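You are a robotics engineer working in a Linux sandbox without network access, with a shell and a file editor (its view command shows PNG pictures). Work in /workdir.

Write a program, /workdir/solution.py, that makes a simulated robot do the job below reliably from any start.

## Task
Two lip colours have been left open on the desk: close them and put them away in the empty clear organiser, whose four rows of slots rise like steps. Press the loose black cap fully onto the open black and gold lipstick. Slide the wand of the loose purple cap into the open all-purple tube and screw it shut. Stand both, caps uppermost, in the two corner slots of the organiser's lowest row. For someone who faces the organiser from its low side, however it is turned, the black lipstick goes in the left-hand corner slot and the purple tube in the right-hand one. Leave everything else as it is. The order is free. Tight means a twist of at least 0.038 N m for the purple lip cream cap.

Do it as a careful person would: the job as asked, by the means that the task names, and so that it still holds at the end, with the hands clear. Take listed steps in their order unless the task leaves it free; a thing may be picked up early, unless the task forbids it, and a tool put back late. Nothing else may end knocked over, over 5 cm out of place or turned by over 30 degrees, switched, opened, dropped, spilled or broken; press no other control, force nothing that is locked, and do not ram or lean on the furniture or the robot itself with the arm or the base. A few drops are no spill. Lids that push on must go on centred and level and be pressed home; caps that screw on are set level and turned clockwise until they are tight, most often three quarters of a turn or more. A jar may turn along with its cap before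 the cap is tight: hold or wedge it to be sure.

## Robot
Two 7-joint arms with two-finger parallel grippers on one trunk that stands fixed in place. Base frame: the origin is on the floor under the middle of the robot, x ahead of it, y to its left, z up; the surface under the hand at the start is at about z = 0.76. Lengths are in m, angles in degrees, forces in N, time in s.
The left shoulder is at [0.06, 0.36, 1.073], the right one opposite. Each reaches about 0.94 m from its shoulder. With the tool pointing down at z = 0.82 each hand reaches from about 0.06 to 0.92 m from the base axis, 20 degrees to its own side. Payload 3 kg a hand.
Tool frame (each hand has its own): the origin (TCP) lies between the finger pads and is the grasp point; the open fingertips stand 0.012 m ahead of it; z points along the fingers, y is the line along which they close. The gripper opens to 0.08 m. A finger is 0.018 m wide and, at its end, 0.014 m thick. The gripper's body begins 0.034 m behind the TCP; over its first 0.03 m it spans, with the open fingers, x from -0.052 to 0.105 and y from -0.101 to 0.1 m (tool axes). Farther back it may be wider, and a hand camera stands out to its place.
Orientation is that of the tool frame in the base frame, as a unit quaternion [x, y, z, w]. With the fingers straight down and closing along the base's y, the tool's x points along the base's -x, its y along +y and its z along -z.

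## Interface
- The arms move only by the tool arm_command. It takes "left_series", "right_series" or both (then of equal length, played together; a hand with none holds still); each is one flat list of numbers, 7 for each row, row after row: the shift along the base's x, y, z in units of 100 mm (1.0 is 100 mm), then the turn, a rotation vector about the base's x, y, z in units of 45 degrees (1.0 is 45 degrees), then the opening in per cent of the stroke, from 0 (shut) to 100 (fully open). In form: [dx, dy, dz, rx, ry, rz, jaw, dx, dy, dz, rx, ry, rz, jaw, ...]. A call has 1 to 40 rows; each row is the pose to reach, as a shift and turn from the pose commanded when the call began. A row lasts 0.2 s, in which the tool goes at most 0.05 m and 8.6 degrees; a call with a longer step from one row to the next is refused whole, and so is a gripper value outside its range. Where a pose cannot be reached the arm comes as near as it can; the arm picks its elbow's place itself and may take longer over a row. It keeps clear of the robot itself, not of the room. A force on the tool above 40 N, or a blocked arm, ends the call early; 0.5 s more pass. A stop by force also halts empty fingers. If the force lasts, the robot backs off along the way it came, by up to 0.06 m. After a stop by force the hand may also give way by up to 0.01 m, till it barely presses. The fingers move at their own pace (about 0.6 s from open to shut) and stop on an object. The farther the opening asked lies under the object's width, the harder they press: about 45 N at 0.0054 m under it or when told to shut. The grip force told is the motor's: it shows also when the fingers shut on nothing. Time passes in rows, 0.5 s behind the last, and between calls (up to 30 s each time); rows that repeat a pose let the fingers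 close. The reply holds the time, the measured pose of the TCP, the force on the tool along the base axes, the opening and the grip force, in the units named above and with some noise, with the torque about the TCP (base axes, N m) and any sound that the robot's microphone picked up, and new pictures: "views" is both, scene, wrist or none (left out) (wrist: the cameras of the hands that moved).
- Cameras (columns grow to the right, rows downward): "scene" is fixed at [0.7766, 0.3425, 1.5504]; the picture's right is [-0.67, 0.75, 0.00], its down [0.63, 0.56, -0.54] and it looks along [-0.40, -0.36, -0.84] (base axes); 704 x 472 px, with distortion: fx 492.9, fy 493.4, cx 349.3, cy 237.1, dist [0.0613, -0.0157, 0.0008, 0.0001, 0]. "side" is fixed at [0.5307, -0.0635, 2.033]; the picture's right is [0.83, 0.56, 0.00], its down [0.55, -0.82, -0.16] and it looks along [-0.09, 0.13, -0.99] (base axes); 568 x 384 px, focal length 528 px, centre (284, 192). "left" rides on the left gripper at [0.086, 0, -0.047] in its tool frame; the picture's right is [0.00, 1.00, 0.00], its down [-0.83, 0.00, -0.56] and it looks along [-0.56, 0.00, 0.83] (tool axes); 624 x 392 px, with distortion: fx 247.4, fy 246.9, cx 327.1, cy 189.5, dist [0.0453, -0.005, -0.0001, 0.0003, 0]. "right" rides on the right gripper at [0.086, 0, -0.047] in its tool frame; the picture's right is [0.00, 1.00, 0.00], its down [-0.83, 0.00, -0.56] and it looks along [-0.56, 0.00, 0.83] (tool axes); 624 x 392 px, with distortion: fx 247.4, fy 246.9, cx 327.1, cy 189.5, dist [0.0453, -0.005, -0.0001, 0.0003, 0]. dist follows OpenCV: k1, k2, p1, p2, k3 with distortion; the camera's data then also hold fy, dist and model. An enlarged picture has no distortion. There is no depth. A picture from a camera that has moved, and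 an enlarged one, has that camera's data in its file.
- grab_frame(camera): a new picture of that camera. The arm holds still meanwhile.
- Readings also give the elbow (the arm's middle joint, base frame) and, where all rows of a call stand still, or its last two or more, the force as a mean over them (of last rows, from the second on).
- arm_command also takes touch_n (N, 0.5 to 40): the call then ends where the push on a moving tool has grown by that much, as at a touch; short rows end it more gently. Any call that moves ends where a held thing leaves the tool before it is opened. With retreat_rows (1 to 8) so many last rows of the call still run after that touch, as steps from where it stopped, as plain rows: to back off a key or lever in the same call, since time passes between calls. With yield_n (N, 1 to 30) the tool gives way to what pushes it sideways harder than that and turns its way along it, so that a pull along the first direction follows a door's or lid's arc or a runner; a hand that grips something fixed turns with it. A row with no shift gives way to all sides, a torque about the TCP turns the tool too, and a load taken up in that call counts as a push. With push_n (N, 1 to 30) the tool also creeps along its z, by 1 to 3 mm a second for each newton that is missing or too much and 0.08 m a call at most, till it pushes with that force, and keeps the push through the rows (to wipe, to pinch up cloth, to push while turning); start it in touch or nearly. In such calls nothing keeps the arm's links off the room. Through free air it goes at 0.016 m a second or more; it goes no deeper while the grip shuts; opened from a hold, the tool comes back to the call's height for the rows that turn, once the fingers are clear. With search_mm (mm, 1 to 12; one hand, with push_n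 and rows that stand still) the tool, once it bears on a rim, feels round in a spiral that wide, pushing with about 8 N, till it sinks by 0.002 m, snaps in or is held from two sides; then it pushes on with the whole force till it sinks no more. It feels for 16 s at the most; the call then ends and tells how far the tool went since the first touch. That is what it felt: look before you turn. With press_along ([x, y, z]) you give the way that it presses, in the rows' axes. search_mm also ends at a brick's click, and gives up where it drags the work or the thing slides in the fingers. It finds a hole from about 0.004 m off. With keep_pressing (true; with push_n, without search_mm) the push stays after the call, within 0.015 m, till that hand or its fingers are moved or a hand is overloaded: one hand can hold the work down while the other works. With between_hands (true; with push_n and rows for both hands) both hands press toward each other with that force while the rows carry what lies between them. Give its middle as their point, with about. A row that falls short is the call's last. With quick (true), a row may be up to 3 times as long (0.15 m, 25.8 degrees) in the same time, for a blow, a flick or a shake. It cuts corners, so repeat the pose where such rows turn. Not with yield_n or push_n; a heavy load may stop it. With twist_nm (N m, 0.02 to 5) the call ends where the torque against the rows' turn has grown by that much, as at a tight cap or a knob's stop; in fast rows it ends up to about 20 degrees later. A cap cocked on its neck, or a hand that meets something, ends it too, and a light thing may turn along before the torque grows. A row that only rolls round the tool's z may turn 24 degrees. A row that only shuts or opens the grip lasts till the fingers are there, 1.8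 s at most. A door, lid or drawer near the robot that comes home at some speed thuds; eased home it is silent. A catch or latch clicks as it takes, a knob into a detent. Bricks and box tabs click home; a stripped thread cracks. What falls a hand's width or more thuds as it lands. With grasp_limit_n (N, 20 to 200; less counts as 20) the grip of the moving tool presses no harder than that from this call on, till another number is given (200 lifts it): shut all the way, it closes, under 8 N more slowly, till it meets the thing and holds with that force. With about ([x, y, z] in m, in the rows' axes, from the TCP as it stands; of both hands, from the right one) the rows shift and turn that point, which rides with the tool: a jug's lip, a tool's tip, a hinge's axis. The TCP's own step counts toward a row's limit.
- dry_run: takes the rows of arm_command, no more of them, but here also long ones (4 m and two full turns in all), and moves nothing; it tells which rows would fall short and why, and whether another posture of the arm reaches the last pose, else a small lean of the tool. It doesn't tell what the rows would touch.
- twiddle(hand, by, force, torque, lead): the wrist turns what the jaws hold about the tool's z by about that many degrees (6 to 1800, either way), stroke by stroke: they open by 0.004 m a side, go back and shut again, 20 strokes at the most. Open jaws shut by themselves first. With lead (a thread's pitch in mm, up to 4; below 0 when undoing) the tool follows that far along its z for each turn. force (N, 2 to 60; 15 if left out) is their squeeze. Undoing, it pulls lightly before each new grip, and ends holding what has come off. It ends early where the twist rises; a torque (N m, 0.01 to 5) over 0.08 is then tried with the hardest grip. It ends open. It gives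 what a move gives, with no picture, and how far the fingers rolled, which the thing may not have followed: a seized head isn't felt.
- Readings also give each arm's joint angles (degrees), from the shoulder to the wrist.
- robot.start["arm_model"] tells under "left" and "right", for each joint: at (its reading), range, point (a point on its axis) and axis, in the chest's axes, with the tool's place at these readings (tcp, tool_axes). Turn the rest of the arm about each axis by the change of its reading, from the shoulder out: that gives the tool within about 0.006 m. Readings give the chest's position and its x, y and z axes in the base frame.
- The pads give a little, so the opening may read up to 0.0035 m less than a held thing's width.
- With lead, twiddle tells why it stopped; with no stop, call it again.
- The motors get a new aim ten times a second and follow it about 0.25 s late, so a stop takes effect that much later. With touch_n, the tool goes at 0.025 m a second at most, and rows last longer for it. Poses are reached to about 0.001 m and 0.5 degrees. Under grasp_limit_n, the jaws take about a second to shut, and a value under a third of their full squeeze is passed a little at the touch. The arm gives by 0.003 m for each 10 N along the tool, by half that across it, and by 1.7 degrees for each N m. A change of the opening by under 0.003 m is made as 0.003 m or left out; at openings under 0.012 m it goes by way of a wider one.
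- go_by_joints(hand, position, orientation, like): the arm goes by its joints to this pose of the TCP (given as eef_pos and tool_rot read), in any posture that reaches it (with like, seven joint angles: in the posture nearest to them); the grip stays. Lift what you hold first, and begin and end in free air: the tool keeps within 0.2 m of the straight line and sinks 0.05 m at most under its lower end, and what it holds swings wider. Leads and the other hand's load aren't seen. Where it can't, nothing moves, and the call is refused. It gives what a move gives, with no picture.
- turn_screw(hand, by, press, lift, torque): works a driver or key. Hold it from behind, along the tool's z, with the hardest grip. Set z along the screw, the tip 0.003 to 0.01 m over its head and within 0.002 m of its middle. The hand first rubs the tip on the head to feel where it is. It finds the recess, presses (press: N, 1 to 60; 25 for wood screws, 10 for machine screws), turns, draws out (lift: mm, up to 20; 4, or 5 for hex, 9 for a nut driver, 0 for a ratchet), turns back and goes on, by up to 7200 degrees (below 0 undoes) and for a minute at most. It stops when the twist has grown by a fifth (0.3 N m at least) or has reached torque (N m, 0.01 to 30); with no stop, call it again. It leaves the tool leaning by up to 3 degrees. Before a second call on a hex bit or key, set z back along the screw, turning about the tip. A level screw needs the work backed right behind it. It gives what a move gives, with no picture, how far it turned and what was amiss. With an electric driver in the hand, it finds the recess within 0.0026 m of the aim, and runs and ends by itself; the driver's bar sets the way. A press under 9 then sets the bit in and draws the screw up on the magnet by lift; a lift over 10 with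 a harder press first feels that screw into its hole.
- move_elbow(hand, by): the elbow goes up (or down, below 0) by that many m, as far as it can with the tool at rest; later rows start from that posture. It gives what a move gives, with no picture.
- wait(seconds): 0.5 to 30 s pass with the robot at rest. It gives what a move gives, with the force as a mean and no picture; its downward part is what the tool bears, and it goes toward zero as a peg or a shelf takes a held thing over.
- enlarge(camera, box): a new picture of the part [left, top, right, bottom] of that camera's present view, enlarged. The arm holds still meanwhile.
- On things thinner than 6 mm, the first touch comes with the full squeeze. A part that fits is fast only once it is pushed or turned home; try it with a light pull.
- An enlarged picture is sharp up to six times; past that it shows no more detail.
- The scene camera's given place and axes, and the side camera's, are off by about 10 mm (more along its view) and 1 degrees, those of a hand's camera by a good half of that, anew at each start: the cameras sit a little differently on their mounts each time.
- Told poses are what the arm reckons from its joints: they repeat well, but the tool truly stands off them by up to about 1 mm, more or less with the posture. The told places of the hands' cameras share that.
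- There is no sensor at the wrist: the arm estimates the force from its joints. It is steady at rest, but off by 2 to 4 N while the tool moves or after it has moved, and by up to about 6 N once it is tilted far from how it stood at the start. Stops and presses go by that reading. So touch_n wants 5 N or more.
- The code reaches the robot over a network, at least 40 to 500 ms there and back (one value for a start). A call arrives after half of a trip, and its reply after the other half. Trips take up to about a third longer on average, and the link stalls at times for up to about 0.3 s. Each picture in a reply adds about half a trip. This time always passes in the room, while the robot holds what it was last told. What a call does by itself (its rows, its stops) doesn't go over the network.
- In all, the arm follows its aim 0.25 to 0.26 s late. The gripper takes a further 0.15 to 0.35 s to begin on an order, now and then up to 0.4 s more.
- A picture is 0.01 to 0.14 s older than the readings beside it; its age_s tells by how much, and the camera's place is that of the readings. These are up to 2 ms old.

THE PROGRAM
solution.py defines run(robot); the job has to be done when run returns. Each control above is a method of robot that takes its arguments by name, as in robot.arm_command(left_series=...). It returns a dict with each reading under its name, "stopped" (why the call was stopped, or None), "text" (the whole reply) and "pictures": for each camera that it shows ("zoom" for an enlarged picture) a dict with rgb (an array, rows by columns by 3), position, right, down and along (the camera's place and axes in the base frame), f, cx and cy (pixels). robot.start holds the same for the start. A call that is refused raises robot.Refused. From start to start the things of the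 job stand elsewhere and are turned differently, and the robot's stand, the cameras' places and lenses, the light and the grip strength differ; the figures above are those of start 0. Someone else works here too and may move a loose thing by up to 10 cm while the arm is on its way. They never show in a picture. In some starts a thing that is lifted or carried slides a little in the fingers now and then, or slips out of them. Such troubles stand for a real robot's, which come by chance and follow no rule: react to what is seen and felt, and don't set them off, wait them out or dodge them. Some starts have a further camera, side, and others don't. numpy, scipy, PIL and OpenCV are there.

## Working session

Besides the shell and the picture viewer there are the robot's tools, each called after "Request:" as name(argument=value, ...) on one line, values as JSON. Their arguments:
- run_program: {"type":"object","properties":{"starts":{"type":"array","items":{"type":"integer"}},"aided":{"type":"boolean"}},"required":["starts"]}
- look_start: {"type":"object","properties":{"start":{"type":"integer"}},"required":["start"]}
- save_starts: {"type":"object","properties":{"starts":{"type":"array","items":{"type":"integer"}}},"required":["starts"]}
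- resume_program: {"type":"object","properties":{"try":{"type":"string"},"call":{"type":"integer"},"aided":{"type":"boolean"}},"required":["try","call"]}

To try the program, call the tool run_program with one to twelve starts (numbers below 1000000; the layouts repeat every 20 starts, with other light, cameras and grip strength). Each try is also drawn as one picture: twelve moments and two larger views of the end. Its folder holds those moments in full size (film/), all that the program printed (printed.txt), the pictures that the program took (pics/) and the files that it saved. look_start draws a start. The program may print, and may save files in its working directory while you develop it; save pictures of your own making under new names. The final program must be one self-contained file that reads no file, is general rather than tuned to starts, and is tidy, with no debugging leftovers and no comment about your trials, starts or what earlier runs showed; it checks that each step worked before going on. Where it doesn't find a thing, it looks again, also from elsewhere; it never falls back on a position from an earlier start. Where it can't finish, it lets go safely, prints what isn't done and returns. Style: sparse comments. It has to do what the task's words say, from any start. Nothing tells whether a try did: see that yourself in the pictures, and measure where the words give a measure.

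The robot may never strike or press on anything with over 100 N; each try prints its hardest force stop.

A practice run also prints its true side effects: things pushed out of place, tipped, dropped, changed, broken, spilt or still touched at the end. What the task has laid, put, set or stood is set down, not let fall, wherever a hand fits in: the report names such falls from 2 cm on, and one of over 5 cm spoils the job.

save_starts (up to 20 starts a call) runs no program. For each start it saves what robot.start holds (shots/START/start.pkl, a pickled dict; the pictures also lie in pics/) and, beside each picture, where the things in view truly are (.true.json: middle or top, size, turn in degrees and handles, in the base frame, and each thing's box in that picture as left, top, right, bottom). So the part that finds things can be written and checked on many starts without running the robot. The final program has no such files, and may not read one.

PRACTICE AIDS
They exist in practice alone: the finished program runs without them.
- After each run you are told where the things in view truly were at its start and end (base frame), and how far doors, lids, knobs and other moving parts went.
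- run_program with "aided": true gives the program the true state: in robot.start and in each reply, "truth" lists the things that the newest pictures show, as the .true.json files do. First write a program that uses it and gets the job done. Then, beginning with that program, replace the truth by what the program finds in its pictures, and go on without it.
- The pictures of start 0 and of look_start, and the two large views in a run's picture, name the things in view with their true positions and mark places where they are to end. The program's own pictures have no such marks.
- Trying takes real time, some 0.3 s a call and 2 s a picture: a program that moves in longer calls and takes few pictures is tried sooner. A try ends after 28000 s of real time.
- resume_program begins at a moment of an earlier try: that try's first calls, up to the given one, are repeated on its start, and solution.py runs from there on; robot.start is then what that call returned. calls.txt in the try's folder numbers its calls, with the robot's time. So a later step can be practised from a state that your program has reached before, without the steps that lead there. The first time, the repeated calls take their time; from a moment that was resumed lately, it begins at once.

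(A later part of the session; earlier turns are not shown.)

```bash
cd /workdir; cat src/b_robot.py; cat dev/build.sh dev/hooks.py dev/faults3.py dev/sum.sh dev/sv.py
```

```text
# ---------------------------------------------------------------- robot

CAMERA_AT = np.array([0.086, 0.0, -0.0475])
CAMERA_AXES = np.array([[0.0, -0.8269, -0.5623], [1.0, 0.0, 0.0], [0.0, -0.5623, 0.8269]])
AJAR, WIDE = 0.032, 0.08


def tool_down(yaw=0.0, lean=0.0):
    """Fingers down and camera toward the robot; a positive lean points the fingers toward the camera's side."""
    return turn(UP, yaw) @ turn([0, 1, 0], lean) @ np.diag([-1.0, 1.0, -1.0])


def hand_boxes(gap):
    """Fingers, body, wrist and camera as boxes in the tool frame."""
    finger = np.array([[(-9, 0.5, -6), (9, 14, 12)], [(-10, 8, -20), (10, 22, -2)], [(-11, 14, -34), (11, 32, -14)]])
    finger = finger + [0, gap * 500, 0]
    body = [[(-30, -102, -100), (30, 102, -34)], [(-52, -17, -87), (-28, 17, -51)],
            [(-45, -45, -250), (45, 45, -100)], [(30, -15, -70), (105, 15, -36)]]
    return np.concatenate([finger, np.sort(finger * [1, -1, 1], 1), body]) / 1000


def clearance(p, R, things):
    """The least distance between a hand at this pose and the things."""
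    balls = np.concatenate([thing.balls() for thing in things] + [[[0, 0, 0, 0]]])
    local, boxes = (balls[:, :3] - p) @ R, hand_boxes(AJAR)[:, :, None]
    return (length(np.maximum(boxes[:, 0] - local, local - boxes[:, 1]).clip(0)) - balls[:, 3]).min()


class Arm:
    """The kinematics of one arm."""

    def __init__(self, start, name):
        model, chest = start['arm_model'][name], np.array(start['chest position'])
        self.q0, self.limits = np.array(model['at']), np.array(model['range'])
        self.points, self.axes = np.array(model['point']) + chest, unit(model['axis'])
        self.p0, self.R0 = np.array(model['tcp']) + chest, Rotation.from_matrix(np.transpose(model['tool_axes'])).as_matrix()

    def forward(self, q):
        turns = Rotation.from_rotvec(self.axes * (q - self.q0)[:, None], degrees=True).as_matrix()
        R, t, points, axes = np.eye(3), np.zeros(3), [], []
        for Q, point, axis in zip(turns, self.points, self.axes):
            points.append(R @ point + t)
            axes.append(R @ axis)
            t, R = t + R @ (point - Q @ point), R @ Q
        return R @ self.p0 + t, R @ self.R0, np.array(points), np.array(axes)

    def solve(self, p, R, like):
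        """Joint angles for a pose, and the degrees left to the nearest limit (below 0 if out of reach)."""
        q, (low, high) = np.array(like, float), self.limits.T
        for k in range(30):
            p1, R1, points, axes = self.forward(q)
            J = np.vstack([np.cross(axes, p1 - points).T, 0.3 * axes.T])
            error = np.r_[p - p1, 0.3 * np.radians(rotvec(R @ R1.T))]
            inverse = J.T @ np.linalg.inv(J @ J.T + 1e-4 * np.eye(6))
            ease = -0.3 * ((2 * q - low - high) / (high - low)) ** 5 * (k < 22)
            step = inverse @ error + (np.eye(7) - inverse @ J) @ ease
            q = np.clip(q + np.degrees(step) * min(1.0, 0.3 / (np.abs(step).max() + 1e-9)), low, high)
        return q, np.minimum(q - low, high - q).min() if length(error) < 0.001 else -1.0

    def posture(self, p, R):
        """Of the postures for a pose, the one farthest from the joints' limits."""
        return max((self.solve(p, R, [10, 20, 10, 120, 0, 80, roll]) for roll in (-160, -45, 70)), key=lambda s: s[1])

    def reaches(self, p, R):
        spare = 0.015 * unit(across(p - self.points[0], UP))
        return all(self.posture(p + spare - back * R[:, 2], R)[1] > 5 for back in (0, 0.06))

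    def follows(self, q, path):
        for p, R in path:
            q, room = self.solve(p, R, q)
            if room < 8:
                return False
        return True


class Hand:
    """One gripper with its camera; load is what it holds, in the tool frame."""

    def __init__(self, rig, name, side):
        start = rig.robot.start
        self.rig, self.name, self.side = rig, name, side
        self.arm, self.lens = Arm(start, name), start['pictures'][name]
        self.mount, self.mount_axes, self.white = CAMERA_AT, CAMERA_AXES, None
        self.load, self.opening = None, WIDE
        self.read(start)

    def read(self, reply):
        self.p, self.q, self.force = (np.array(reply[f'{self.name}_{key}']) for key in ('eef_pos', 'joint angles', 'force'))
        self.R = Rotation.from_quat(reply[f'{self.name}_tool_rot']).as_matrix()
        self.gap = reply[f'{self.name}_finger_gap']

    @property
    def held(self):
        return self.load and self.load.moved(self.p, self.R)

    def holds(self, shape):
        return self.load is not None and self.load.shape is shape

    def keep(self, thing):
        """Note where a thing sits between the pads."""
        load = thing.moved(-self.R.T @ self.p, self.R.T)
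        self.load = Thing(thing.shape, load.p * [1, 0, 1], load.a * [1, 0, 1], np.array([0.0, 1.0, 0.0]), 0.4)

    def is_at(self, p, R, within=0.003):
        return length(self.p - p) < within and length(rotvec(R @ self.R.T)) < 2

    def shift(self, by, twist=(0, 0, 0), speed=0.2, hold=0, **options):
        rows = min(int(max(length(by) / speed, length(np.array(twist)) / 40) / 0.2) + 1, 40 - hold)
        share = np.minimum(np.arange(1, rows + hold + 1) / rows, 1)
        series = np.c_[np.outer(share, by) * 10, np.outer(share, twist) / 45, np.full(len(share), self.opening / WIDE * 100)]
        reply = self.rig.call('arm_command', **{f'{self.name}_series': series.ravel().tolist()}, **options)
        if reply['stopped']:
            raise Setback(f'the {self.name} hand was stopped: {reply["stopped"]}')

    def move(self, p, R=None, **options):
        self.shift(p - self.p, (0, 0, 0) if R is None else rotvec(R @ self.R.T), **options)

    def settle(self, p, R):
        """Come to rest at a nearby pose, as exactly as the joints' friction allows."""
        for _ in range(2):
            self.move(p, R, speed=0.05, hold=1)
            if self.is_at(p, R, 0.0009):
                return

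    def creep(self, p, R=None):
        self.move(p, R, speed=0.02, touch_n=8)

    def feed(self, way, distance, step, limit, gauge=None, line=None, lead=0.0):
        """Go straight in small steps; tells whether the gauging hand came to feel the limiting force.

        With a point on a line, the load's axis is steered onto that line at the height lead.
        """
        gauge, start, trim, asked, rest, bears = gauge or self, self.p, np.zeros(3), 0.0, None, False
        while not bears and (self.p - start) @ way < distance and asked < distance + 0.02:
            before = trim
            if line is not None:
                trim = np.clip(trim + 0.4 * across(line - self.held.at(lead), way), -0.0015, 0.0015)
            self.shift(way * step + trim - before)
            asked += step
            rest = gauge.force if rest is None else rest
            bears = abs((gauge.force - rest) @ way) > limit
        strain = asked - (self.p - start) @ way
        if strain > 0.002:
            self.shift(way * (0.001 - strain), speed=0.02)
        return bears

    def open(self, opening=AJAR):
        self.load = None
        if opening != self.opening:
            self.opening = opening
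            self.shift(np.zeros(3), hold=1)

    def grip(self, thing):
        self.opening = 0.0
        self.shift(np.zeros(3), hold=1)
        if abs(self.gap - 2 * thing.shape.radius) > 0.0035:
            raise Setback(f'the {self.name} hand missed the {thing.shape.name}')
        self.keep(thing)

    def back_off(self, distance=0.06):
        way = self.held.a if self.load else -self.R[:, 2]
        self.shift(distance * (way if way @ self.R[:, 2] < 0 else UP), speed=0.06)

    def hang(self, R):
        """How far below the TCP the hand and its load reach."""
        lowest = (hand_boxes(WIDE) * R[2]).min(1).sum(1).min()
        if self.load:
            balls = self.load.moved(np.zeros(3), R).balls()
            lowest = min(lowest, (balls[:, 2] - balls[:, 3]).min())
        return -lowest

    def crossing(self, p, R):
        """How far the hand, at this pose, reaches past the middle toward the other arm."""
        return max(-self.side * x[1] for x in (p, p - 0.2 * R[:, 2]))

    def travel(self, p, R):
        """Go up, across and down to a pose in free air."""
        if self.is_at(p, R):
            return
        shares = np.linspace(0, 1, 7)
        turns = Rotation.from_rotvec(np.outer(shares, rotvec(R @ self.R.T)), degrees=True).as_matrix() @ self.R
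        height = self.rig.skyline() + 0.015 + max(map(self.hang, turns))
        here, there = (np.r_[x[:2], max(x[2], height)] for x in (self.p, p))
        if here[2] > self.p[2] + 0.002:
            self.move(here)
        if self.arm.follows(self.q, [*zip(here + np.outer(shares, there - here), turns), (p + 0.04 * R[:, 2], R)]):
            self.move(there, R)
        if not self.is_at(there, R, 0.01):
            self.move(self.p + UP * 0.04)
            self.swing(there + UP * 0.04, R)
        self.move(p, R, speed=0.12, hold=1)
        if not self.is_at(p, R):
            raise OutOfReach(f'the {self.name} arm did not get where it should')

    def swing(self, p, R):
        """Go by the joints in short hops that keep clear of the desk, its back and the other arm."""
        goal = self.arm.posture(p, R)[0]
        limit, hops = max(self.crossing(self.p, self.R), self.crossing(p, R), 0), []
        for q in np.linspace(self.q, goal, int(np.abs(goal - self.q).max() / 50) + 2)[1:-1]:
            x, Q = self.arm.forward(q)[:2]
            x = np.array([np.clip(x[0], 0.47, 0.7), x[1] + self.side * max(self.crossing(x, Q) - limit, 0),
                          max(x[2], self.rig.skyline() + 0.06 + self.hang(Q))])
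            q = self.arm.solve(x, Q, q)[0]
            hops.append((*self.arm.forward(q)[:2], q))
        for x, Q, q in hops + [(p, R, goal)]:
            with suppress(OutOfReach):
                self.rig.call('go_by_joints', hand=self.name, position=x.tolist(), like=q.tolist(),
                              orientation=Rotation.from_matrix(Q).as_quat().tolist())
        if not self.is_at(p, R, 0.01):
            raise OutOfReach(f'the {self.name} arm found no way')

    def park(self, out=0.33):
        self.travel(np.array([0.48, max(out, 0.33, self.side * self.p[1]) * self.side, 0.95]), tool_down())

    def picture(self, balls=None, margin=0.008):
        """An undistorted picture of the whole view, or enlarged to show these balls."""
        size = np.array(self.lens['rgb'].shape[1::-1])
        middle, half = size / 2, size / 2
        if balls is not None:
            d = ((balls[:, :3] - self.p) @ self.R - self.mount) @ self.mount_axes
            depth, extent = np.maximum(d[:, 2:], 0.03), balls[:, 3:] + margin
            low, high = (self.lens['f'] * (d[:, :2] + s * extent) / depth for s in (-1, 1))
            low, high = low.min(0), high.max(0)
            half = size * np.clip(((high - low) / size).max() * 0.53, 1 / 12, 0.5)
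            middle = np.clip((low + high) * 0.51 + [self.lens['cx'], self.lens['cy']], half, size - half)
        box = np.r_[middle - half, middle + half].round().astype(int).tolist()
        picture = self.rig.call('enlarge', camera=self.name, box=box)['pictures']['zoom']
        axes = np.column_stack([picture[key] for key in ('right', 'down', 'along')])
        self.R = Rotation.from_matrix(axes @ CAMERA_AXES.T).as_matrix()
        return picture

    def look(self, balls=None, margin=0.008):
        picture = self.picture(balls, margin)
        screens = [(hand.p, hand.R, hand_boxes(hand.gap)[:-1 if hand is self else None]) for hand in self.rig.hands]
        return View(picture, self.white, self.p + self.R @ self.mount, self.R @ self.mount_axes, screens)

    def calibrate(self):
        """Over the desk: take its colour as white, and find how the camera sits from where it sees the pads."""
        self.white = np.median(self.picture()['rgb'].reshape(-1, 3), 0)
        doubt = np.diag([0.006] * 3 + [0.008] * 3) ** 2
        for opening in (0.02, 0.06):
            self.open(opening)
            view = View(self.picture(np.array([[*self.p, 0.025]])), self.white, self.mount, self.mount_axes, [])
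            pads = Thing(pad_edges(self.gap), [0, 0, 0], [1, 0, 0])
            view.doubt, pads.slack = doubt, lambda: 1e-14 * np.eye(6)
            if opening == 0.02:
                X, N = pads.shape.outline(pads.p, pads.a, self.mount)
                N *= 0.0015 * np.sign(dot(N, X - np.sign(X) * [0, self.gap / 2 + 0.005, 0] - [0, 0, 0.003]))
                steps = np.arange(-0.02, 0.0201, 0.0015)
                shifts, grey = lattice(steps, steps, steps[::2])[:, None], view.grey.clip(0, 0.8)
                score = (view.sample(grey, X + N - shifts) - view.sample(grey, X - N - shifts)).mean(1)
                view.centre = self.mount + shifts[score.argmax(), 0]
            doubt = fit([view], [pads], 0.0015)[:6, :6]
            self.mount, self.mount_axes = view.centre, view.axes
        self.open(WIDE)


class Rig:
    """Both hands, and what is known to be on the desk."""

    def __init__(self, robot):
        self.robot, self.known, self.heard = robot, {}, ''
        self.hands = self.left, self.right = Hand(self, 'left', 1), Hand(self, 'right', -1)

    def call(self, control, **arguments):
        try:
            reply = getattr(self.robot, control)(**arguments)
        except self.robot.Refused as refusal:
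            raise OutOfReach(f'{control} was refused: {refusal}') from None
        self.heard += ''.join(re.findall(r'heard:.*', reply['text']))
        if 'left_eef_pos' in reply:
            for hand in self.hands:
                hand.read(reply)
            for hand in self.hands:
                if hand.load and hand.gap < hand.load.shape.radius:
                    name, hand.load = hand.load.shape.name, None
                    raise Setback(f'the {name} slipped out of the {hand.name} hand')
        return reply

    def besides(self, shape):
        return [thing for thing in self.known.values() if thing.shape is not shape]

    def forget(self, *shapes):
        for shape in shapes:
            self.known.pop(shape, None)

    def skyline(self):
        return max([DESK + 0.065] + [thing.balls()[:, 2].max() for thing in self.known.values()])

    def make_way(self, hand, p, R):
        """Park the other hand, the farther out the more this one reaches across."""
        (self.right if hand is self.left else self.left).park(0.36 + hand.crossing(p, R))
#!/bin/bash
cd /workdir; cat src/a_vision.py src/b_robot.py src/c_job.py > solution.py
[ "$1" = final ] || cat dev/hooks.py >> solution.py
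[ -n "$2" ] && cat "$2" >> solution.py
python3 -m py_compile solution.py && rm -rf __pycache__ && wc solution.py


# ======== dev hooks
import os, pickle, time, traceback, json
np.set_printoptions(precision=2, suppress=True, linewidth=200)
_log = open('dev.log', 'w', buffering=1); os.makedirs('v', exist_ok=True)
_S = dict(n=0, pending=[], t=0, calls=0, job=None, truth={}, raw=[])
def L(*a): print('%6.1f c%d' % (_S['t'], _S['calls']), *a, file=_log)
def _mm(v): return np.round(np.array(v) * 1000, 1)
def _desc(t): return '%s p%s a%s q%.2f/%.2f' % (t.shape.name, _mm(t.p), t.a.round(3).tolist(), t.colour, t.support)
def _flush(keep):
    while len(_S['pending']) > keep:
        v = _S['pending'].pop(0)
        im = np.clip(v.rgb[..., ::-1] * 140, 0, 255).astype(np.uint8).copy(); txt = v.tag
        for t in v.drawn:
            X, N, ok = visible(v, t, v.drawn); txt += ' %.2f/%.2f' % (t.colour, t.support)
            for uv, o in zip(v.pixel(X), ok): cv2.circle(im, tuple(np.clip(uv * 16, -1e6, 1e6).astype(int).tolist()), 20, (0, 255, 0) if o else (0, 0, 255), -1, cv2.LINE_AA, 4)
        cv2.putText(im, txt, (4, 24), 0, 0.8, (0, 255, 255), 2); cv2.imwrite('v/%03d.jpg' % v.n, im)
_look = Hand.look
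def look(self, *a, **k):
    _flush(1); v = _look(self, *a, **k); v.n = _S['n']; _S['n'] += 1
    v.tag = '%d %s %s' % (v.n, self.name[0], traceback.extract_stack()[-2].name); v.drawn = []; _S['pending'].append(v); L('look', v.tag)
    pickle.dump(dict(rgb=v.rgb.astype(np.float16), f=v.f, middle=v.middle, centre=v.centre, axes=v.axes, screens=v.screens, truth=_S['truth'].copy()), open('v/%03d.pkl' % v.n, 'wb'))
    return v
Hand.look = look
_best = best_fit
def best_fit(views, guesses, reach=0.002):
    b = _best(views, guesses, reach)
    for v in views: v.drawn = [copy(t) for t in b]
    L('  best', *[_desc(t) for t in b], 'others', ' '.join('%.2f' % sum(t.quality for t in g) for g in guesses))
    return b
_call = Rig.call
_NAMES = ('black lipstick', 'black lipstick cap', 'purple lip cream', 'purple lip cream cap', 'front row first slot', 'front row sixth slot')
class _Robot:
    def __init__(self, r): self.r = r; self.start = r.start; self.Refused = r.Refused
    def __getattr__(self, name):
        def f(**k):
            _S['calls'] += 1
            try: rep = getattr(self.r, name)(**k)
            except self.r.Refused as e: L('REFUSED', name, e); raise
            _S['t'] = rep.get('time', _S['t'])
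            if name == 'enlarge':
                for t in rep.get('truth') or []:
                    if t['name'] in _NAMES:
                        d = (t.get('centre') or t.get('top'), t.get('yaw'), t.get('tilt'))
                        if _S['truth'].get(t['name']) != d: L('  truth', t['name'], d)
                        _S['truth'][t['name']] = d
            else:
                extra = [l for l in rep['text'].split('\n') if not l.startswith(('left_', 'right_', 'chest', 'time', 'left joints', 'right joints'))]
                h = 'left' if 'left_series' in k or k.get('hand') == 'left' else 'right'
                who = '<'.join(f.name for f in traceback.extract_stack()[-3:-9:-1] if f.name not in ('shift', 'w', 'call', 'finish', 'complete', 'run'))
                L('   .', name if name != 'arm_command' else len(k[h + '_series']) // 7, h[0], _mm(rep[h + '_eef_pos']), 'g', rep[h + '_finger_gap'], 'Fl', rep['left_force'], 'Fr', rep['right_force'], 'j7', rep[h + '_joint angles'][6], who, *extra)
            return rep
        return f
def _wrap(cls, name, res=False):
    f = getattr(cls, name)
    def w(self, *a, **k):
        if not res: L('>>', name, *[getattr(x, 'name', '') for x in a])
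        r = f(self, *a, **k)
        if res: L('<<', name, r)
        return r
    setattr(cls, name, w)
for _n in ('locate', 'locate_organiser', 'grasp', 'lay_down', 'present', 'take_over', 'line_up', 'enter', 'press', 'join', 'screw', 'put_away', 'recover'): _wrap(Job, _n)
_wrap(Hand, 'feed', True); _wrap(Job, 'tilt_for', True)
_keep = Hand.keep
def keep(self, thing): _keep(self, thing); L('  keep', self.name, _desc(self.load))
Hand.keep = keep
_print = print
def print(*a, **k):
    if 'file' not in k: L('PRINT', *a); a = ('%.0f' % _S['t'],) + a
    _print(*a, **k)
_run = run
def run(robot):
    try: _run(_Robot(robot))
    except Exception: L(traceback.format_exc()); raise
    finally: _flush(0)


# ======== injected faults (dev only): lipstick knocked over, things believed elsewhere
_G = {}
def _rng(self): return _G.setdefault('rng', np.random.default_rng(int(abs(self.robot.start['left_eef_pos'][0]) * 1e4) + 5))
_grasp0 = Job.grasp
def _fgrasp(self, hand, shape, grips):
    if 'knock' not in _G:
        _G['knock'] = 1; rng = _rng(self); left = self.left
        for s in [BLACK.body] + [BLACK.cap] * (rng.random() < 0.5):
            t = self.known[s]; d = unit([rng.uniform(-0.3, 0.6), -1, 0]); R = tool_down(0); p = t.at(0.054) - 0.04 * d
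            self.make_way(left, p, R); left.open(0.0); left.travel(p, R); left.shift(0.06 * d, speed=0.06); left.back_off()
            print('INJECT knock', s.name)
        self.forget(BLACK.cap); raise Setback('injected')
    return _grasp0(self, hand, shape, grips)
Job.grasp = _fgrasp
_put0 = Job.put_away
def _fput(self, product):
    if product.name not in _G:
        _G[product.name] = 1; rng = _rng(self); t = self.known[ORGANISER]
        d = headings(10)[rng.integers(36)] * rng.uniform(0.005, 0.05); t.p = t.p + d; t.a = turn(UP, rng.uniform(-10, 10)) @ t.a; print('INJECT move organiser', d.round(3))
    return _put0(self, product)
Job.put_away = _fput
#!/bin/bash
# short summary of runs: dev/sum.sh 017
for d in /workdir/runs/$1_start*; do echo "== $(basename $d)"; grep "PRINT\|REFUSED\|>> enter\|<< feed\|>> lay_down\|tilt_for\|Traceback\|Error\|heard" $d/dev.log | sed -e 's/.*heard: /heard:/' -e 's/^ *[0-9.]* c[0-9]* //' -e 's/<< feed True/T/;s/<< feed False/F/;s/>> enter */E/;s/REFUSED go_by_joints.*/RJ/' | tr '\n' ' ' | cut -c1-900; echo; done
import sys,glob,cv2,numpy as np
run=sys.argv[1]; ids=[]
for a in sys.argv[2].split(','):
    x=[int(i) for i in a.split('-')]; ids+=list(range(x[0],x[-1]+1))
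cols=int(sys.argv[3]) if len(sys.argv)>3 else 5; sc=float(sys.argv[4]) if len(sys.argv)>4 else 0.5
ims=[im for im in (cv2.imread(f'/workdir/runs/{run}/v/{i:03d}.jpg') for i in ids) if im is not None]
M=np.zeros(((len(ims)+cols-1)//cols*392,cols*624,3),np.uint8)
for k,im in enumerate(ims):
    y,x=divmod(k,cols); im=im[:392,:624]; M[y*392:y*392+im.shape[0],x*624:x*624+im.shape[1]]=im
cv2.imwrite('/workdir/pics/a.png',cv2.resize(M,None,fx=sc,fy=sc,interpolation=cv2.INTER_AREA))
```

```bash
cd /workdir; grep -v "   \. " runs/026_start14/dev.log | cut -c1-260 | head -170
```

```text
   3.1 c3   truth black lipstick ([0.566, 0.081, 0.773], -161.0, 0)
   3.1 c3   truth front row first slot ([0.703, 0.092, 0.763], -90.0, None)
   3.1 c3   truth purple lip cream ([0.537, -0.07, 0.768], -90.0, 90)
   3.1 c3   truth front row sixth slot ([0.702, -0.033, 0.763], -90.0, None)
   3.1 c3   truth black lipstick cap ([0.55, 0.23, 0.784], -90.0, 0)
   3.1 c3   truth purple lip cream cap ([0.507, -0.17, 0.768], -90.0, 90)
   8.6 c9 look 0 l prepare
   8.6 c10 look 1 l scan
   8.6 c10   best black cap p[550.1 229.5 760. ] a[0.001, 0.001, 1.0] q0.89/1.00 others 0.89 0.09 0.09 0.07
   8.6 c11 look 2 l scan
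   8.6 c11   best open lipstick p[553.1 231.2 760. ] a[-0.003, -0.003, 1.0] q0.35/0.22 others 0.08 0.01 0.06 0.06 0.05
   8.6 c12 look 3 l scan
   8.6 c12   best open lipstick p[566.4  80.3 760. ] a[0.0, 0.002, 1.0] q0.75/0.86 others 0.65 0.03 0.02 0.07 0.06 0.02
  19.9 c21 look 4 r prepare
  19.9 c22 look 5 r scan
  19.9 c22   best purple cap p[ 500.2 -170.5  768.2] a[-1.0, -0.003, 0.003] q1.00/0.72 others 0.72 0.24 0.04
  19.9 c23 look 6 r scan
  19.9 c23   best open tube p[500.6 -70.2 768. ] a[1.0, 0.002, 0.003] q0.69/0.96 others 0.02 0.01 0.00 0.66 0.24
  19.9 c23 >> locate_organiser
  27.7 c28 look 7 r lookouts
  27.7 c29 look 8 r locate_organiser
  27.7 c29   best organiser p[740.5  29.4 760. ] a[1.0, 0.002, -0.0] q1.00/1.00 others 1.00 0.14 0.17 0.14
  27.7 c30 look 9 r locate_organiser
  27.7 c30   best organiser p[740.5  29.4 760.1] a[1.0, 0.002, -0.0] q1.00/1.00 others 1.00 0.14 0.23 0.21
  27.7 c30 >> locate black lipstick
  42.9 c37 PRINT INJECT knock open lipstick
  49.6 c41 PRINT INJECT knock black cap
  49.6 c41 PRINT black lipstick: injected
  49.6 c41 >> recover
  53.0 c43 >> locate_organiser
  53.0 c43 >> locate black lipstick
  58.4 c47   truth black lipstick ([0.576, 0.049, 0.771], -161.0, 95)
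  58.4 c47   truth black lipstick cap ([0.553, 0.215, 0.77], -170.0, 90)
  58.4 c47 look 10 l lookouts
  58.4 c48 look 11 l scan
  58.4 c48   best black cap p[549.  238.  769.4] a[0.175, -0.985, -0.002] q1.00/1.00 others 0.07 0.04 1.00 0.95
  58.4 c48 >> present black cap
  58.4 c48 >> grasp right black cap 
  58.4 c48 >> grasp left black cap 
  65.9 c52 look 12 l refresh
  65.9 c52   best black cap p[548.5 238.1 769.6] a[0.174, -0.985, 0.003] q0.88/1.00 others 0.88 0.88
  67.8 c54 look 13 l refresh
  67.8 c54   best black cap p[548.6 238.5 769.9] a[0.173, -0.985, 0.003] q0.95/1.00 others 0.95 0.95
  74.0 c58   keep left black cap p[-23.8  -0.    5.9] a[1.0, -0.0, 0.001] q1.00/0.00
  74.0 c58 >> lay_down left
  79.3 c62 PRINT black lipstick: the black cap slipped out of the left hand
  79.3 c62 >> recover
  82.4 c64 >> locate_organiser
  82.4 c64 >> locate black lipstick
  87.7 c68   truth black lipstick cap ([0.598, 0.233, 0.77], 138.0, 90)
  87.7 c68 look 14 l lookouts
  87.7 c69 look 15 l scan
  87.7 c69   best black cap p[581.8 214.9 769.4] a[0.671, 0.741, 0.004] q0.98/1.00 others 0.06 0.05 0.98 0.84 0.12
  87.7 c69 >> present black cap
  87.7 c69 >> grasp right black cap 
  87.7 c69 >> grasp left black cap 
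  96.2 c73 look 16 l refresh
  96.2 c73   best black cap p[581.2 215.2 769.6] a[0.673, 0.739, 0.005] q0.91/1.00 others 0.91 0.91
  98.1 c75 look 17 l refresh
  98.1 c75   best black cap p[581.2 214.8 769.8] a[0.674, 0.739, 0.004] q0.94/1.00 others 0.94 0.94
 103.1 c78   keep left black cap p[-24.2   0.    5.6] a[1.0, 0.0, 0.001] q1.00/0.00
 103.1 c78 >> lay_down left
 109.7 c82   truth black lipstick cap ([0.548, 0.021, 1.015], -96.0, 66)
 109.7 c82 look 18 l lookouts
 122.4 c94 << feed False
 125.8 c96 PRINT black lipstick: the black cap had to be moved to a free place first
 125.8 c96 >> recover
 127.7 c97 >> locate_organiser
 127.7 c97 >> locate black lipstick
 127.7 c97 >> present black cap
 127.7 c97 >> grasp right black cap 
 138.3 c103   truth black lipstick cap ([0.451, 0.038, 0.77], -90.0, 90)
 138.3 c103 look 19 r refresh
 138.3 c103   best black cap p[475.   38.  769.6] a[-1.0, 0.003, -0.0] q1.00/1.00 others 1.00 1.00
 140.2 c105 look 20 r refresh
 140.2 c105   best black cap p[475.2  38.2 769.6] a[-1.0, 0.003, -0.0] q1.00/1.00 others 1.00 1.00
 145.2 c108   keep right black cap p[-10.1  -0.    3.7] a[0.865, -0.0, 0.502] q1.00/0.00
 151.5 c112   truth black lipstick cap ([0.497, 0.012, 0.951], 162.0, 50)
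 151.5 c112 look 21 r check_load
 151.5 c112   best black cap p[486.9  -4.  935.2] a[0.375, 0.672, 0.638] q1.00/1.00 others 1.00 0.99
 151.5 c112   keep right black cap p[-10.3   0.    3.5] a[0.862, -0.0, 0.506] q1.00/0.00
 151.5 c112 >> take_over
 158.0 c116   truth black lipstick cap ([0.496, 0.012, 0.951], 162.0, 50)
 158.0 c116 look 22 l measure
 158.0 c117 look 23 r measure
 158.0 c117   best black cap p[487.4  -4.8 935.8] a[0.377, 0.668, 0.642] q0.82/0.98 others 0.80 0.80 0.80 0.80 0.80 0.80 0.80 0.80 0.48 0.65
 164.7 c121   keep left black cap p[ 0.2  0.  37. ] a[-0.008, -0.0, -1.0] q1.00/0.00
 169.1 c124 >> join black lipstick
 175.8 c127 PRINT black lipstick: the black cap slipped out of the left hand
 175.8 c127 >> recover
 179.1 c129 >> locate_organiser
 179.1 c129 >> locate black lipstick
 185.0 c133   truth black lipstick cap ([0.545, 0.25, 0.77], 157.0, 90)
 185.0 c133 look 24 l lookouts
 185.0 c134 look 25 l scan
 185.0 c134   best black cap p[535.8 228.2 769.8] a[0.385, 0.923, -0.005] q0.96/0.93 others 0.07 0.08 0.89 0.81 0.17
 185.0 c134 >> present black cap
 185.0 c134 >> grasp right black cap 
 185.0 c134 >> grasp left black cap 
 192.8 c138 look 26 l refresh
 192.8 c138   best black cap p[535.4 228.4 769.6] a[0.387, 0.922, -0.002] q0.73/0.79 others 0.56 0.57
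 194.7 c140 look 27 l refresh
 194.7 c140   best black cap p[535.5 228.5 769.7] a[0.387, 0.922, -0.001] q0.73/0.79 others 0.58 0.58
 199.7 c143   keep left black cap p[-24.3   0.    5.1] a[1.0, -0.0, 0.006] q1.00/0.00
 199.7 c143 >> lay_down left
 207.8 c149   truth black lipstick cap ([0.55, 0.02, 1.016], -99.0, 115)
 207.8 c149 look 28 l lookouts
 221.7 c162 << feed False
 225.1 c164 PRINT black lipstick: the black cap had to be moved to a free place first
 225.1 c164 >> recover
 227.0 c165 >> locate_organiser
 227.0 c165 >> locate black lipstick
 227.0 c165 >> present black cap
 227.0 c165 >> grasp right black cap 
 234.6 c170   truth black lipstick cap ([0.452, 0.04, 0.77], -90.0, 90)
 234.6 c170 look 29 r refresh
 234.6 c170   best black cap p[476.2  39.6 769.7] a[-1.0, 0.004, -0.002] q1.00/0.95 others 0.52 0.95
 236.5 c172 look 30 r refresh
 236.5 c172   best black cap p[476.2  39.9 769.1] a[-1.0, 0.003, -0.0] q1.00/0.95 others 0.95 0.95
 241.5 c175   keep right black cap p[-9.7 -0.   3. ] a[0.866, 0.0, 0.501] q1.00/0.00
 247.8 c179   truth black lipstick cap ([0.497, 0.01, 0.952], 166.0, 130)
 247.8 c179 look 31 r check_load
 247.8 c179   best black cap p[486.9  -4.1 935.3] a[0.395, 0.64, 0.659] q1.00/1.00 others 1.00 1.00 0.14
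 247.8 c179   keep right black cap p[-10.4   0.    3.7] a[0.877, -0.0, 0.48] q1.00/0.00
 247.8 c179 >> take_over
 254.2 c183 look 32 l measure
 254.2 c184 look 33 r measure
 254.2 c184   best black cap p[488.7  -5.8 937.7] a[0.378, 0.668, 0.641] q0.65/0.83 others 0.43 0.37 0.44 0.33 0.44 0.34 0.54 0.53 0.46 0.54
 261.0 c188   keep left black cap p[ 0.4 -0.  36.8] a[-0.004, -0.0, -1.0] q1.00/0.00
 265.4 c191 >> join black lipstick
 274.9 c196   truth black lipstick cap ([0.566, 0.081, 0.86], -112.0, 180)
 274.9 c196 look 34 l refresh
 274.9 c196   best open lipstick p[566.9  79.9 759.9] a[0.0, 0.002, 1.0] q0.00/0.02 others 0.00 0.00 0.00
 274.9 c196 PRINT black lipstick: the open lipstick is not where it was
 274.9 c196 >> recover
 277.0 c197 >> locate_organiser
 277.0 c197 >> locate black lipstick
 284.8 c203   truth black lipstick cap ([0.48, 0.33, 0.936], -112.0, 180)
 284.8 c203 look 35 r lookouts
 284.8 c204 look 36 r scan
 284.8 c204   best open lipstick p[573.3  61.7 769.9] a[0.287, -0.958, -0.002] q0.56/0.88 others 0.03 0.49 0.19 0.03
 284.8 c205 look 37 r scan
 284.8 c205   best open lipstick p[573.3  61.8 769.9] a[0.285, -0.959, 0.002] q0.54/0.92 others 0.02 0.50 0.18 0.05
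 284.8 c206 look 38 r scan
 284.8 c206   best open lipstick p[573.3  61.7 769.9] a[0.286, -0.958, 0.0] q0.56/0.88 others 0.03 0.49 0.18 0.03
 284.8 c206 >> present open lipstick
 284.8 c206 >> grasp right open lipstick 
 296.3 c212   truth black lipstick cap ([0.479, 0.513, 0.937], -112.0, 180)
 296.3 c212 look 39 r refresh
 296.3 c212   best open lipstick p[572.2  61.6 769.2] a[0.329, -0.944, -0.001] q1.00/0.87 others 0.87 0.87
 298.1 c214 look 40 r refresh
 298.1 c214   best open lipstick p[572.2  61.6 769.1] a[0.33, -0.944, -0.003] q0.98/0.82 others 0.81 0.79
 304.2 c218   keep right open lipstick p[-8.3  0.   4.6] a[0.866, 0.0, 0.499] q1.00/0.00
 314.4 c225   truth black lipstick ([0.492, 0.006, 0.945], 4.0, 55)
 314.4 c225 look 41 r check_load
 314.4 c225   best open lipstick p[488.8  -5.2 938.3] a[0.329, 0.764, 0.555] q0.94/1.00 others 0.92 0.94
 314.4 c225   keep right open lipstick p[-6.5 -0.   1. ] a[0.786, 0.0, 0.619] q1.00/0.00
 314.4 c225 >> join black lipstick
 318.9 c228   truth black lipstick ([0.493, 0.006, 0.945], 4.0, 55)
 318.9 c228   truth black lipstick cap ([0.521, 0.071, 0.994], -81.0, 123)
 318.9 c228 look 42 l check_load
 318.9 c228   best black cap p[514.1  53.7 980.7] a[0.319, 0.763, 0.562] q0.71/0.69 others 0.47 0.36 0.49
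 318.9 c228   keep left black cap p[ 0.6  0.  36.8] a[0.01, -0.0, -1.0] q1.00/0.00
 318.9 c228 >> enter   
 318.9 c228 >> line_up   
 320.3 c230 look 43 l measure
 320.3 c231 look 44 r measure
 320.3 c231   best black cap p[513.8  53.3 980.9] a[0.343, 0.768, 0.541] q0.62/0.81 open lipstick p[488.1  -5.  937.2] a[0.343, 0.742, 0.576] q0.81/0.87 others 1.20 1.21 1.20 1.20 1.21 1.20 1.21 1.21 1.21 1.21
 327.3 c237 << feed True
 327.3 c237 >> line_up   
```

```bash
cd /workdir; awk '$1>=318 && $1<=375' runs/026_start14/dev.log | cut -c1-250 | head -90; python3 dev/sv.py 026_start14 41-48 4 0.6
```

```text
 318.9 c227    . 2 l [ 526.6   81.9 1000.7] g 0.0198 Fl [-1.2, 0.5, -0.4] Fr [0.4, -0.7, 0.0] j7 35.2 move<travel<join
 318.9 c228   truth black lipstick ([0.493, 0.006, 0.945], 4.0, 55)
 318.9 c228   truth black lipstick cap ([0.521, 0.071, 0.994], -81.0, 123)
 318.9 c228 look 42 l check_load
 318.9 c228   best black cap p[514.1  53.7 980.7] a[0.319, 0.763, 0.562] q0.71/0.69 others 0.47 0.36 0.49
 318.9 c228   keep left black cap p[ 0.6  0.  36.8] a[0.01, -0.0, -1.0] q1.00/0.00
 318.9 c228 >> enter   
 318.9 c228 >> line_up   
 320.3 c229    . 2 l [ 526.8   81.7 1000.7] g 0.0198 Fl [-0.7, 0.3, -0.2] Fr [0.6, -0.2, 0.1] j7 35.1 move<settle<line_up<enter
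 320.3 c230 look 43 l measure
 320.3 c231 look 44 r measure
 320.3 c231   best black cap p[513.8  53.3 980.9] a[0.343, 0.768, 0.541] q0.62/0.81 open lipstick p[488.1  -5.  937.2] a[0.343, 0.742, 0.576] q0.81/0.87 others 1.20 1.21 1.20 1.20 1.21 1.20 1.21 1.21 1.21 1.21
 322.9 c232    . 4 l [520.3  64.2 990.8] g 0.0198 Fl [-0.5, 1.7, 1.1] Fr [0.5, -0.5, 0.4] j7 36.2 move<settle<enter<join
 323.8 c233    . 1 l [520.8  63.6 989.7] g 0.0198 Fl [-1.1, 1.5, 1.1] Fr [0.5, -0.5, 0.4] j7 36.1 feed<enter<join
 324.6 c234    . 1 l [519.7  63.2 990.4] g 0.0198 Fl [-0.5, 1.9, 0.4] Fr [0.5, -0.5, 0.4] j7 36.2 feed<enter<join
 325.5 c235    . 1 l [519.7  61.9 989.3] g 0.0198 Fl [0.1, 2.3, -0.5] Fr [0.4, -1.3, 0.3] j7 36.2 feed<enter<join
 326.4 c236    . 1 l [519.1  61.9 989.7] g 0.0198 Fl [0.7, 2.8, 0.6] Fr [-0.4, -1.9, -0.1] j7 36.2 feed<enter<join
 327.3 c237    . 1 l [519.1  61.4 988.8] g 0.0198 Fl [1.0, 4.2, 2.6] Fr [-1.0, -2.7, -2.0] j7 36.1 feed<enter<join
 327.3 c237 << feed True
 327.3 c237 >> line_up   
 328.8 c238    . 4 l [ 526.7   78.  1001.8] g 0.0198 Fl [-1.8, 0.7, -0.4] Fr [-0.5, -0.3, 0.5] j7 36.0 move<settle<line_up<enter
 329.8 c239    . 2 l [ 527.4   79.9 1001.7] g 0.0198 Fl [-1.9, 0.9, 1.6] Fr [-0.5, -0.3, 0.5] j7 35.9 move<settle<line_up<enter
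 329.8 c240   truth black lipstick cap ([0.522, 0.07, 0.994], -83.0, 126)
 329.8 c240 look 45 l measure
 329.8 c241 look 46 r measure
 329.8 c241   best black cap p[514.5  52.5 980.5] a[0.34, 0.742, 0.577] q0.62/0.81 open lipstick p[488.   -4.7 937.3] a[0.345, 0.74, 0.577] q0.80/0.91 others 1.22 1.22 1.22 1.22 1.22 1.21 1.22 1.22 0.86 0.57
 332.4 c242    . 4 l [520.4  63.8 991.3] g 0.0198 Fl [0.0, 1.1, 0.1] Fr [0.0, 0.3, 0.3] j7 35.8 move<settle<enter<join
 333.2 c243    . 1 l [520.6  63.1 990.6] g 0.0198 Fl [-0.5, 1.5, 0.7] Fr [-0.2, 0.4, 0.5] j7 35.8 feed<enter<join
 334.1 c244    . 1 l [520.1  62.6 990.3] g 0.0198 Fl [-0.1, 1.1, -0.2] Fr [-0.1, 0.4, 0.5] j7 35.8 feed<enter<join
 335.0 c245    . 1 l [519.9  62.7 989.5] g 0.0198 Fl [0.4, 1.0, 0.2] Fr [-0.1, 0.5, 0.4] j7 35.8 feed<enter<join
 335.9 c246    . 1 l [519.4  61.4 988.8] g 0.0198 Fl [0.0, 3.6, 2.9] Fr [-0.4, -1.6, -1.4] j7 35.8 feed<enter<join
 336.7 c247    . 1 l [519.5  61.5 988.9] g 0.0198 Fl [0.1, 3.9, 3.6] Fr [-0.4, -2.0, -2.0] j7 35.8 feed<enter<join
 336.7 c247 << feed True
 336.7 c247 >> line_up   
 338.2 c248    . 4 l [ 526.5   78.4 1001.1] g 0.0198 Fl [-0.4, 0.9, -0.5] Fr [-0.2, 0.4, 0.4] j7 35.6 move<settle<line_up<enter
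 339.3 c249    . 2 l [ 527.2   78.8 1003. ] g 0.0198 Fl [-0.5, 0.7, -0.7] Fr [-0.1, 0.3, 0.6] j7 35.8 move<settle<line_up<enter
 339.3 c250   truth black lipstick cap ([0.522, 0.069, 0.995], -83.0, 126)
 339.3 c250 look 47 l measure
 339.3 c251 look 48 r measure
 339.3 c251   best black cap p[514.3  51.3 981.8] a[0.341, 0.744, 0.575] q0.62/0.82 open lipstick p[487.9  -5.  937.2] a[0.345, 0.741, 0.576] q0.83/0.90 others 1.24 1.24 1.23 1.23 1.23 1.23 1.25 1.25 1.17 1.22
 341.8 c252    . 4 l [520.2  64.6 991.7] g 0.0198 Fl [-1.0, 0.7, 1.7] Fr [-0.2, 0.4, 0.5] j7 35.7 move<settle<enter<join
 342.7 c253    . 1 l [519.5  63.6 991.1] g 0.0198 Fl [-1.7, 1.3, 1.1] Fr [-0.2, 0.5, 0.6] j7 35.7 feed<enter<join
 343.6 c254    . 1 l [520.   63.6 990.8] g 0.0198 Fl [-1.7, 0.5, 1.2] Fr [-0.1, 0.4, 0.6] j7 35.6 feed<enter<join
 344.4 c255    . 1 l [519.5  62.2 989.6] g 0.0198 Fl [-1.1, 0.8, 1.2] Fr [0.1, 0.5, 0.8] j7 35.7 feed<enter<join
 345.3 c256    . 1 l [519.   62.  989.7] g 0.0198 Fl [-0.6, 1.5, 1.6] Fr [-0.4, -0.1, 0.6] j7 35.7 feed<enter<join
 346.2 c257    . 1 l [518.7  61.7 989.3] g 0.0198 Fl [0.6, 2.3, 3.3] Fr [-1.0, -0.8, -0.5] j7 35.6 feed<enter<join
 347.1 c258    . 1 l [519.1  61.2 989.2] g 0.0198 Fl [0.1, 3.3, 4.3] Fr [-1.1, -1.9, -1.2] j7 35.6 feed<enter<join
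 347.1 c258 << feed True
 347.1 c258 >> line_up   
 348.6 c259    . 4 l [ 526.5   77.8 1001.5] g 0.0198 Fl [-0.8, 1.5, 0.4] Fr [0.7, 0.5, 0.8] j7 35.5 move<settle<line_up<enter
 349.6 c260    . 2 l [ 527.9   78.5 1002.3] g 0.0198 Fl [-0.8, 0.3, 0.2] Fr [0.6, 0.4, 1.1] j7 35.7 move<settle<line_up<enter
 349.6 c261   truth black lipstick cap ([0.522, 0.068, 0.995], -84.0, 126)
 349.6 c261 look 49 l measure
 349.6 c262 look 50 r measure
 349.6 c262   best black cap p[515.1  51.  980.8] a[0.335, 0.743, 0.579] q0.63/0.82 open lipstick p[488.2  -5.  936.9] a[0.346, 0.741, 0.575] q0.81/0.94 others 1.26 1.26 1.26 1.26 1.26 1.26 1.26 1.27 1.26 1.26
 352.0 c263    . 3 l [521.   64.7 990.8] g 0.0198 Fl [-0.2, 0.8, 1.1] Fr [0.8, 0.8, 1.3] j7 35.4 move<settle<enter<join
 352.9 c264    . 1 l [521.3  64.6 989.8] g 0.0198 Fl [-0.1, 1.3, 0.7] Fr [0.8, 0.8, 1.3] j7 35.4 feed<enter<join
 353.7 c265    . 1 l [521.1  63.4 989.6] g 0.0198 Fl [-0.2, 1.3, 1.4] Fr [0.5, 0.3, 0.9] j7 36.1 feed<enter<join
 354.6 c266    . 1 l [520.1  62.9 988.4] g 0.0198 Fl [-0.8, 1.0, -0.2] Fr [0.5, 0.3, 0.9] j7 36.1 feed<enter<join
 355.5 c267    . 1 l [520.2  61.7 988.2] g 0.0198 Fl [1.1, 2.2, 1.5] Fr [-0.1, -1.5, -1.0] j7 36.0 feed<enter<join
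 355.5 c267 << feed True
 355.5 c267 >> line_up   
 357.0 c268    . 4 l [ 528.    78.7 1001.7] g 0.0198 Fl [-1.9, 0.4, 0.5] Fr [0.5, -0.2, 0.8] j7 36.0 move<settle<line_up<enter
 357.0 c269   truth black lipstick cap ([0.522, 0.069, 0.994], -84.0, 125)
 357.0 c269 look 51 l measure
 357.0 c270   truth black lipstick cap ([0.522, 0.068, 0.994], -84.0, 126)
 357.0 c270 look 52 r measure
 357.0 c270   best black cap p[514.8  51.2 980.4] a[0.347, 0.743, 0.572] q0.62/0.82 open lipstick p[488.   -4.8 936.9] a[0.346, 0.74, 0.576] q0.81/0.91 others 1.24 1.24 1.24 1.24 1.24 1.24 1.25 1.23 1.24 1.17
 359.3 c271    . 3 l [520.7  65.2 990.8] g 0.0198 Fl [0.3, 1.0, 1.0] Fr [0.5, 0.2, 0.7] j7 36.2 move<settle<enter<join
 360.2 c272    . 1 l [519.6  64.8 990.8] g 0.0198 Fl [0.4, 1.1, 0.1] Fr [0.4, 0.2, 0.7] j7 36.2 feed<enter<join
 361.1 c273    . 1 l [520.5  63.6 989.7] g 0.0198 Fl [-0.5, 1.5, 0.3] Fr [0.4, 0.3, 0.8] j7 36.2 feed<enter<join
 361.9 c274    . 1 l [519.4  63.2 989.8] g 0.0198 Fl [0.0, 1.4, 0.8] Fr [0.4, 0.3, 0.9] j7 36.2 feed<enter<join
 362.8 c275    . 1 l [519.5  62.1 989. ] g 0.0198 Fl [1.2, 2.7, 1.7] Fr [0.2, -0.6, -0.7] j7 36.2 feed<enter<join
 363.7 c276    . 1 l [519.1  62.2 988.6] g 0.0198 Fl [2.3, 3.4, 3.5] Fr [-1.3, -1.1, -1.8] j7 36.2 feed<enter<join
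 364.6 c277    . 1 l [519.5  61.7 988.5] g 0.0198 Fl [1.9, 4.3, 3.9] Fr [-1.0, -2.3, -2.3] j7 36.2 feed<enter<join
 364.6 c277 << feed True
 364.6 c277 >> line_up   
 366.1 c278    . 4 l [ 526.8   78.2 1001.4] g 0.0198 Fl [-1.2, 1.7, -0.4] Fr [0.5, -0.4, 0.3] j7 36.1 move<settle<line_up<enter
 367.1 c279    . 2 l [ 527.6   78.7 1002.3] g 0.0198 Fl [-1.6, 2.1, -0.8] Fr [0.3, -0.1, 0.6] j7 36.1 move<settle<line_up<enter
 367.1 c280   truth black lipstick cap ([0.522, 0.069, 0.995], -84.0, 126)
 367.1 c280 look 53 l measure
 367.1 c281 look 54 r measure
 367.1 c281   best black cap p[514.5  51.4 980.7] a[0.345, 0.738, 0.58] q0.63/0.80 open lipstick p[488.1  -4.8 937. ] a[0.346, 0.74, 0.577] q0.80/0.90 others 1.22 1.22 1.22 1.22 1.21 1.20 1.18 1.20 1.21 1.17
 369.3 c282    . 3 l [520.6  64.4 991.6] g 0.0198 Fl [-1.4, 0.9, 0.4] Fr [0.2, -0.2, 0.6] j7 36.1 move<settle<enter<join
 370.2 c283    . 1 l [520.6  62.5 991.6] g 0.0198 Fl [-1.6, 0.5, -0.3] Fr [0.3, -0.2, 0.5] j7 36.2 feed<enter<join
 371.1 c284    . 1 l [520.7  62.7 990.6] g 0.0198 Fl [-0.9, 0.2, 0.1] Fr [0.3, -0.2, 0.6] j7 36.1 feed<enter<join
 372.0 c285    . 1 l [519.7  62.2 989.6] g 0.0198 Fl [-0.4, 0.3, 1.1] Fr [0.3, -0.2, 0.3] j7 36.1 feed<enter<join
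 372.9 c286    . 1 l [520.1  61.2 989.6] g 0.0198 Fl [0.6, 2.3, 0.9] Fr [-0.6, -1.2, 0.1] j7 36.2 feed<enter<join
 373.7 c287    . 1 l [519.7  61.2 989.3] g 0.0198 Fl [1.6, 3.0, 2.8] Fr [-1.3, -1.1, -1.3] j7 36.1 feed<enter<join
 374.6 c288    . 1 l [519.9  60.4 989.1] g 0.0198 Fl [2.6, 5.0, 3.7] Fr [-2.6, -2.9, -1.8] j7 36.2 feed<enter<join
```

View /workdir/pics/a.png

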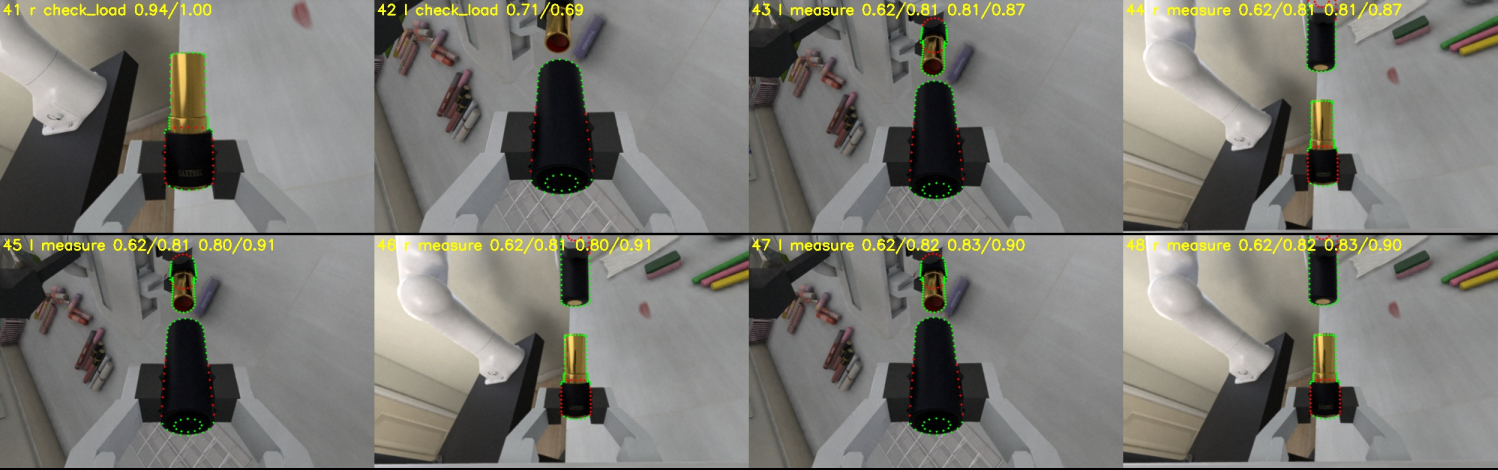

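```bash
cd /workdir; python3 dev/sv.py 026_start14 25-27,29-33,11,15,19,22 4 0.65
```

```text
(no output)
```

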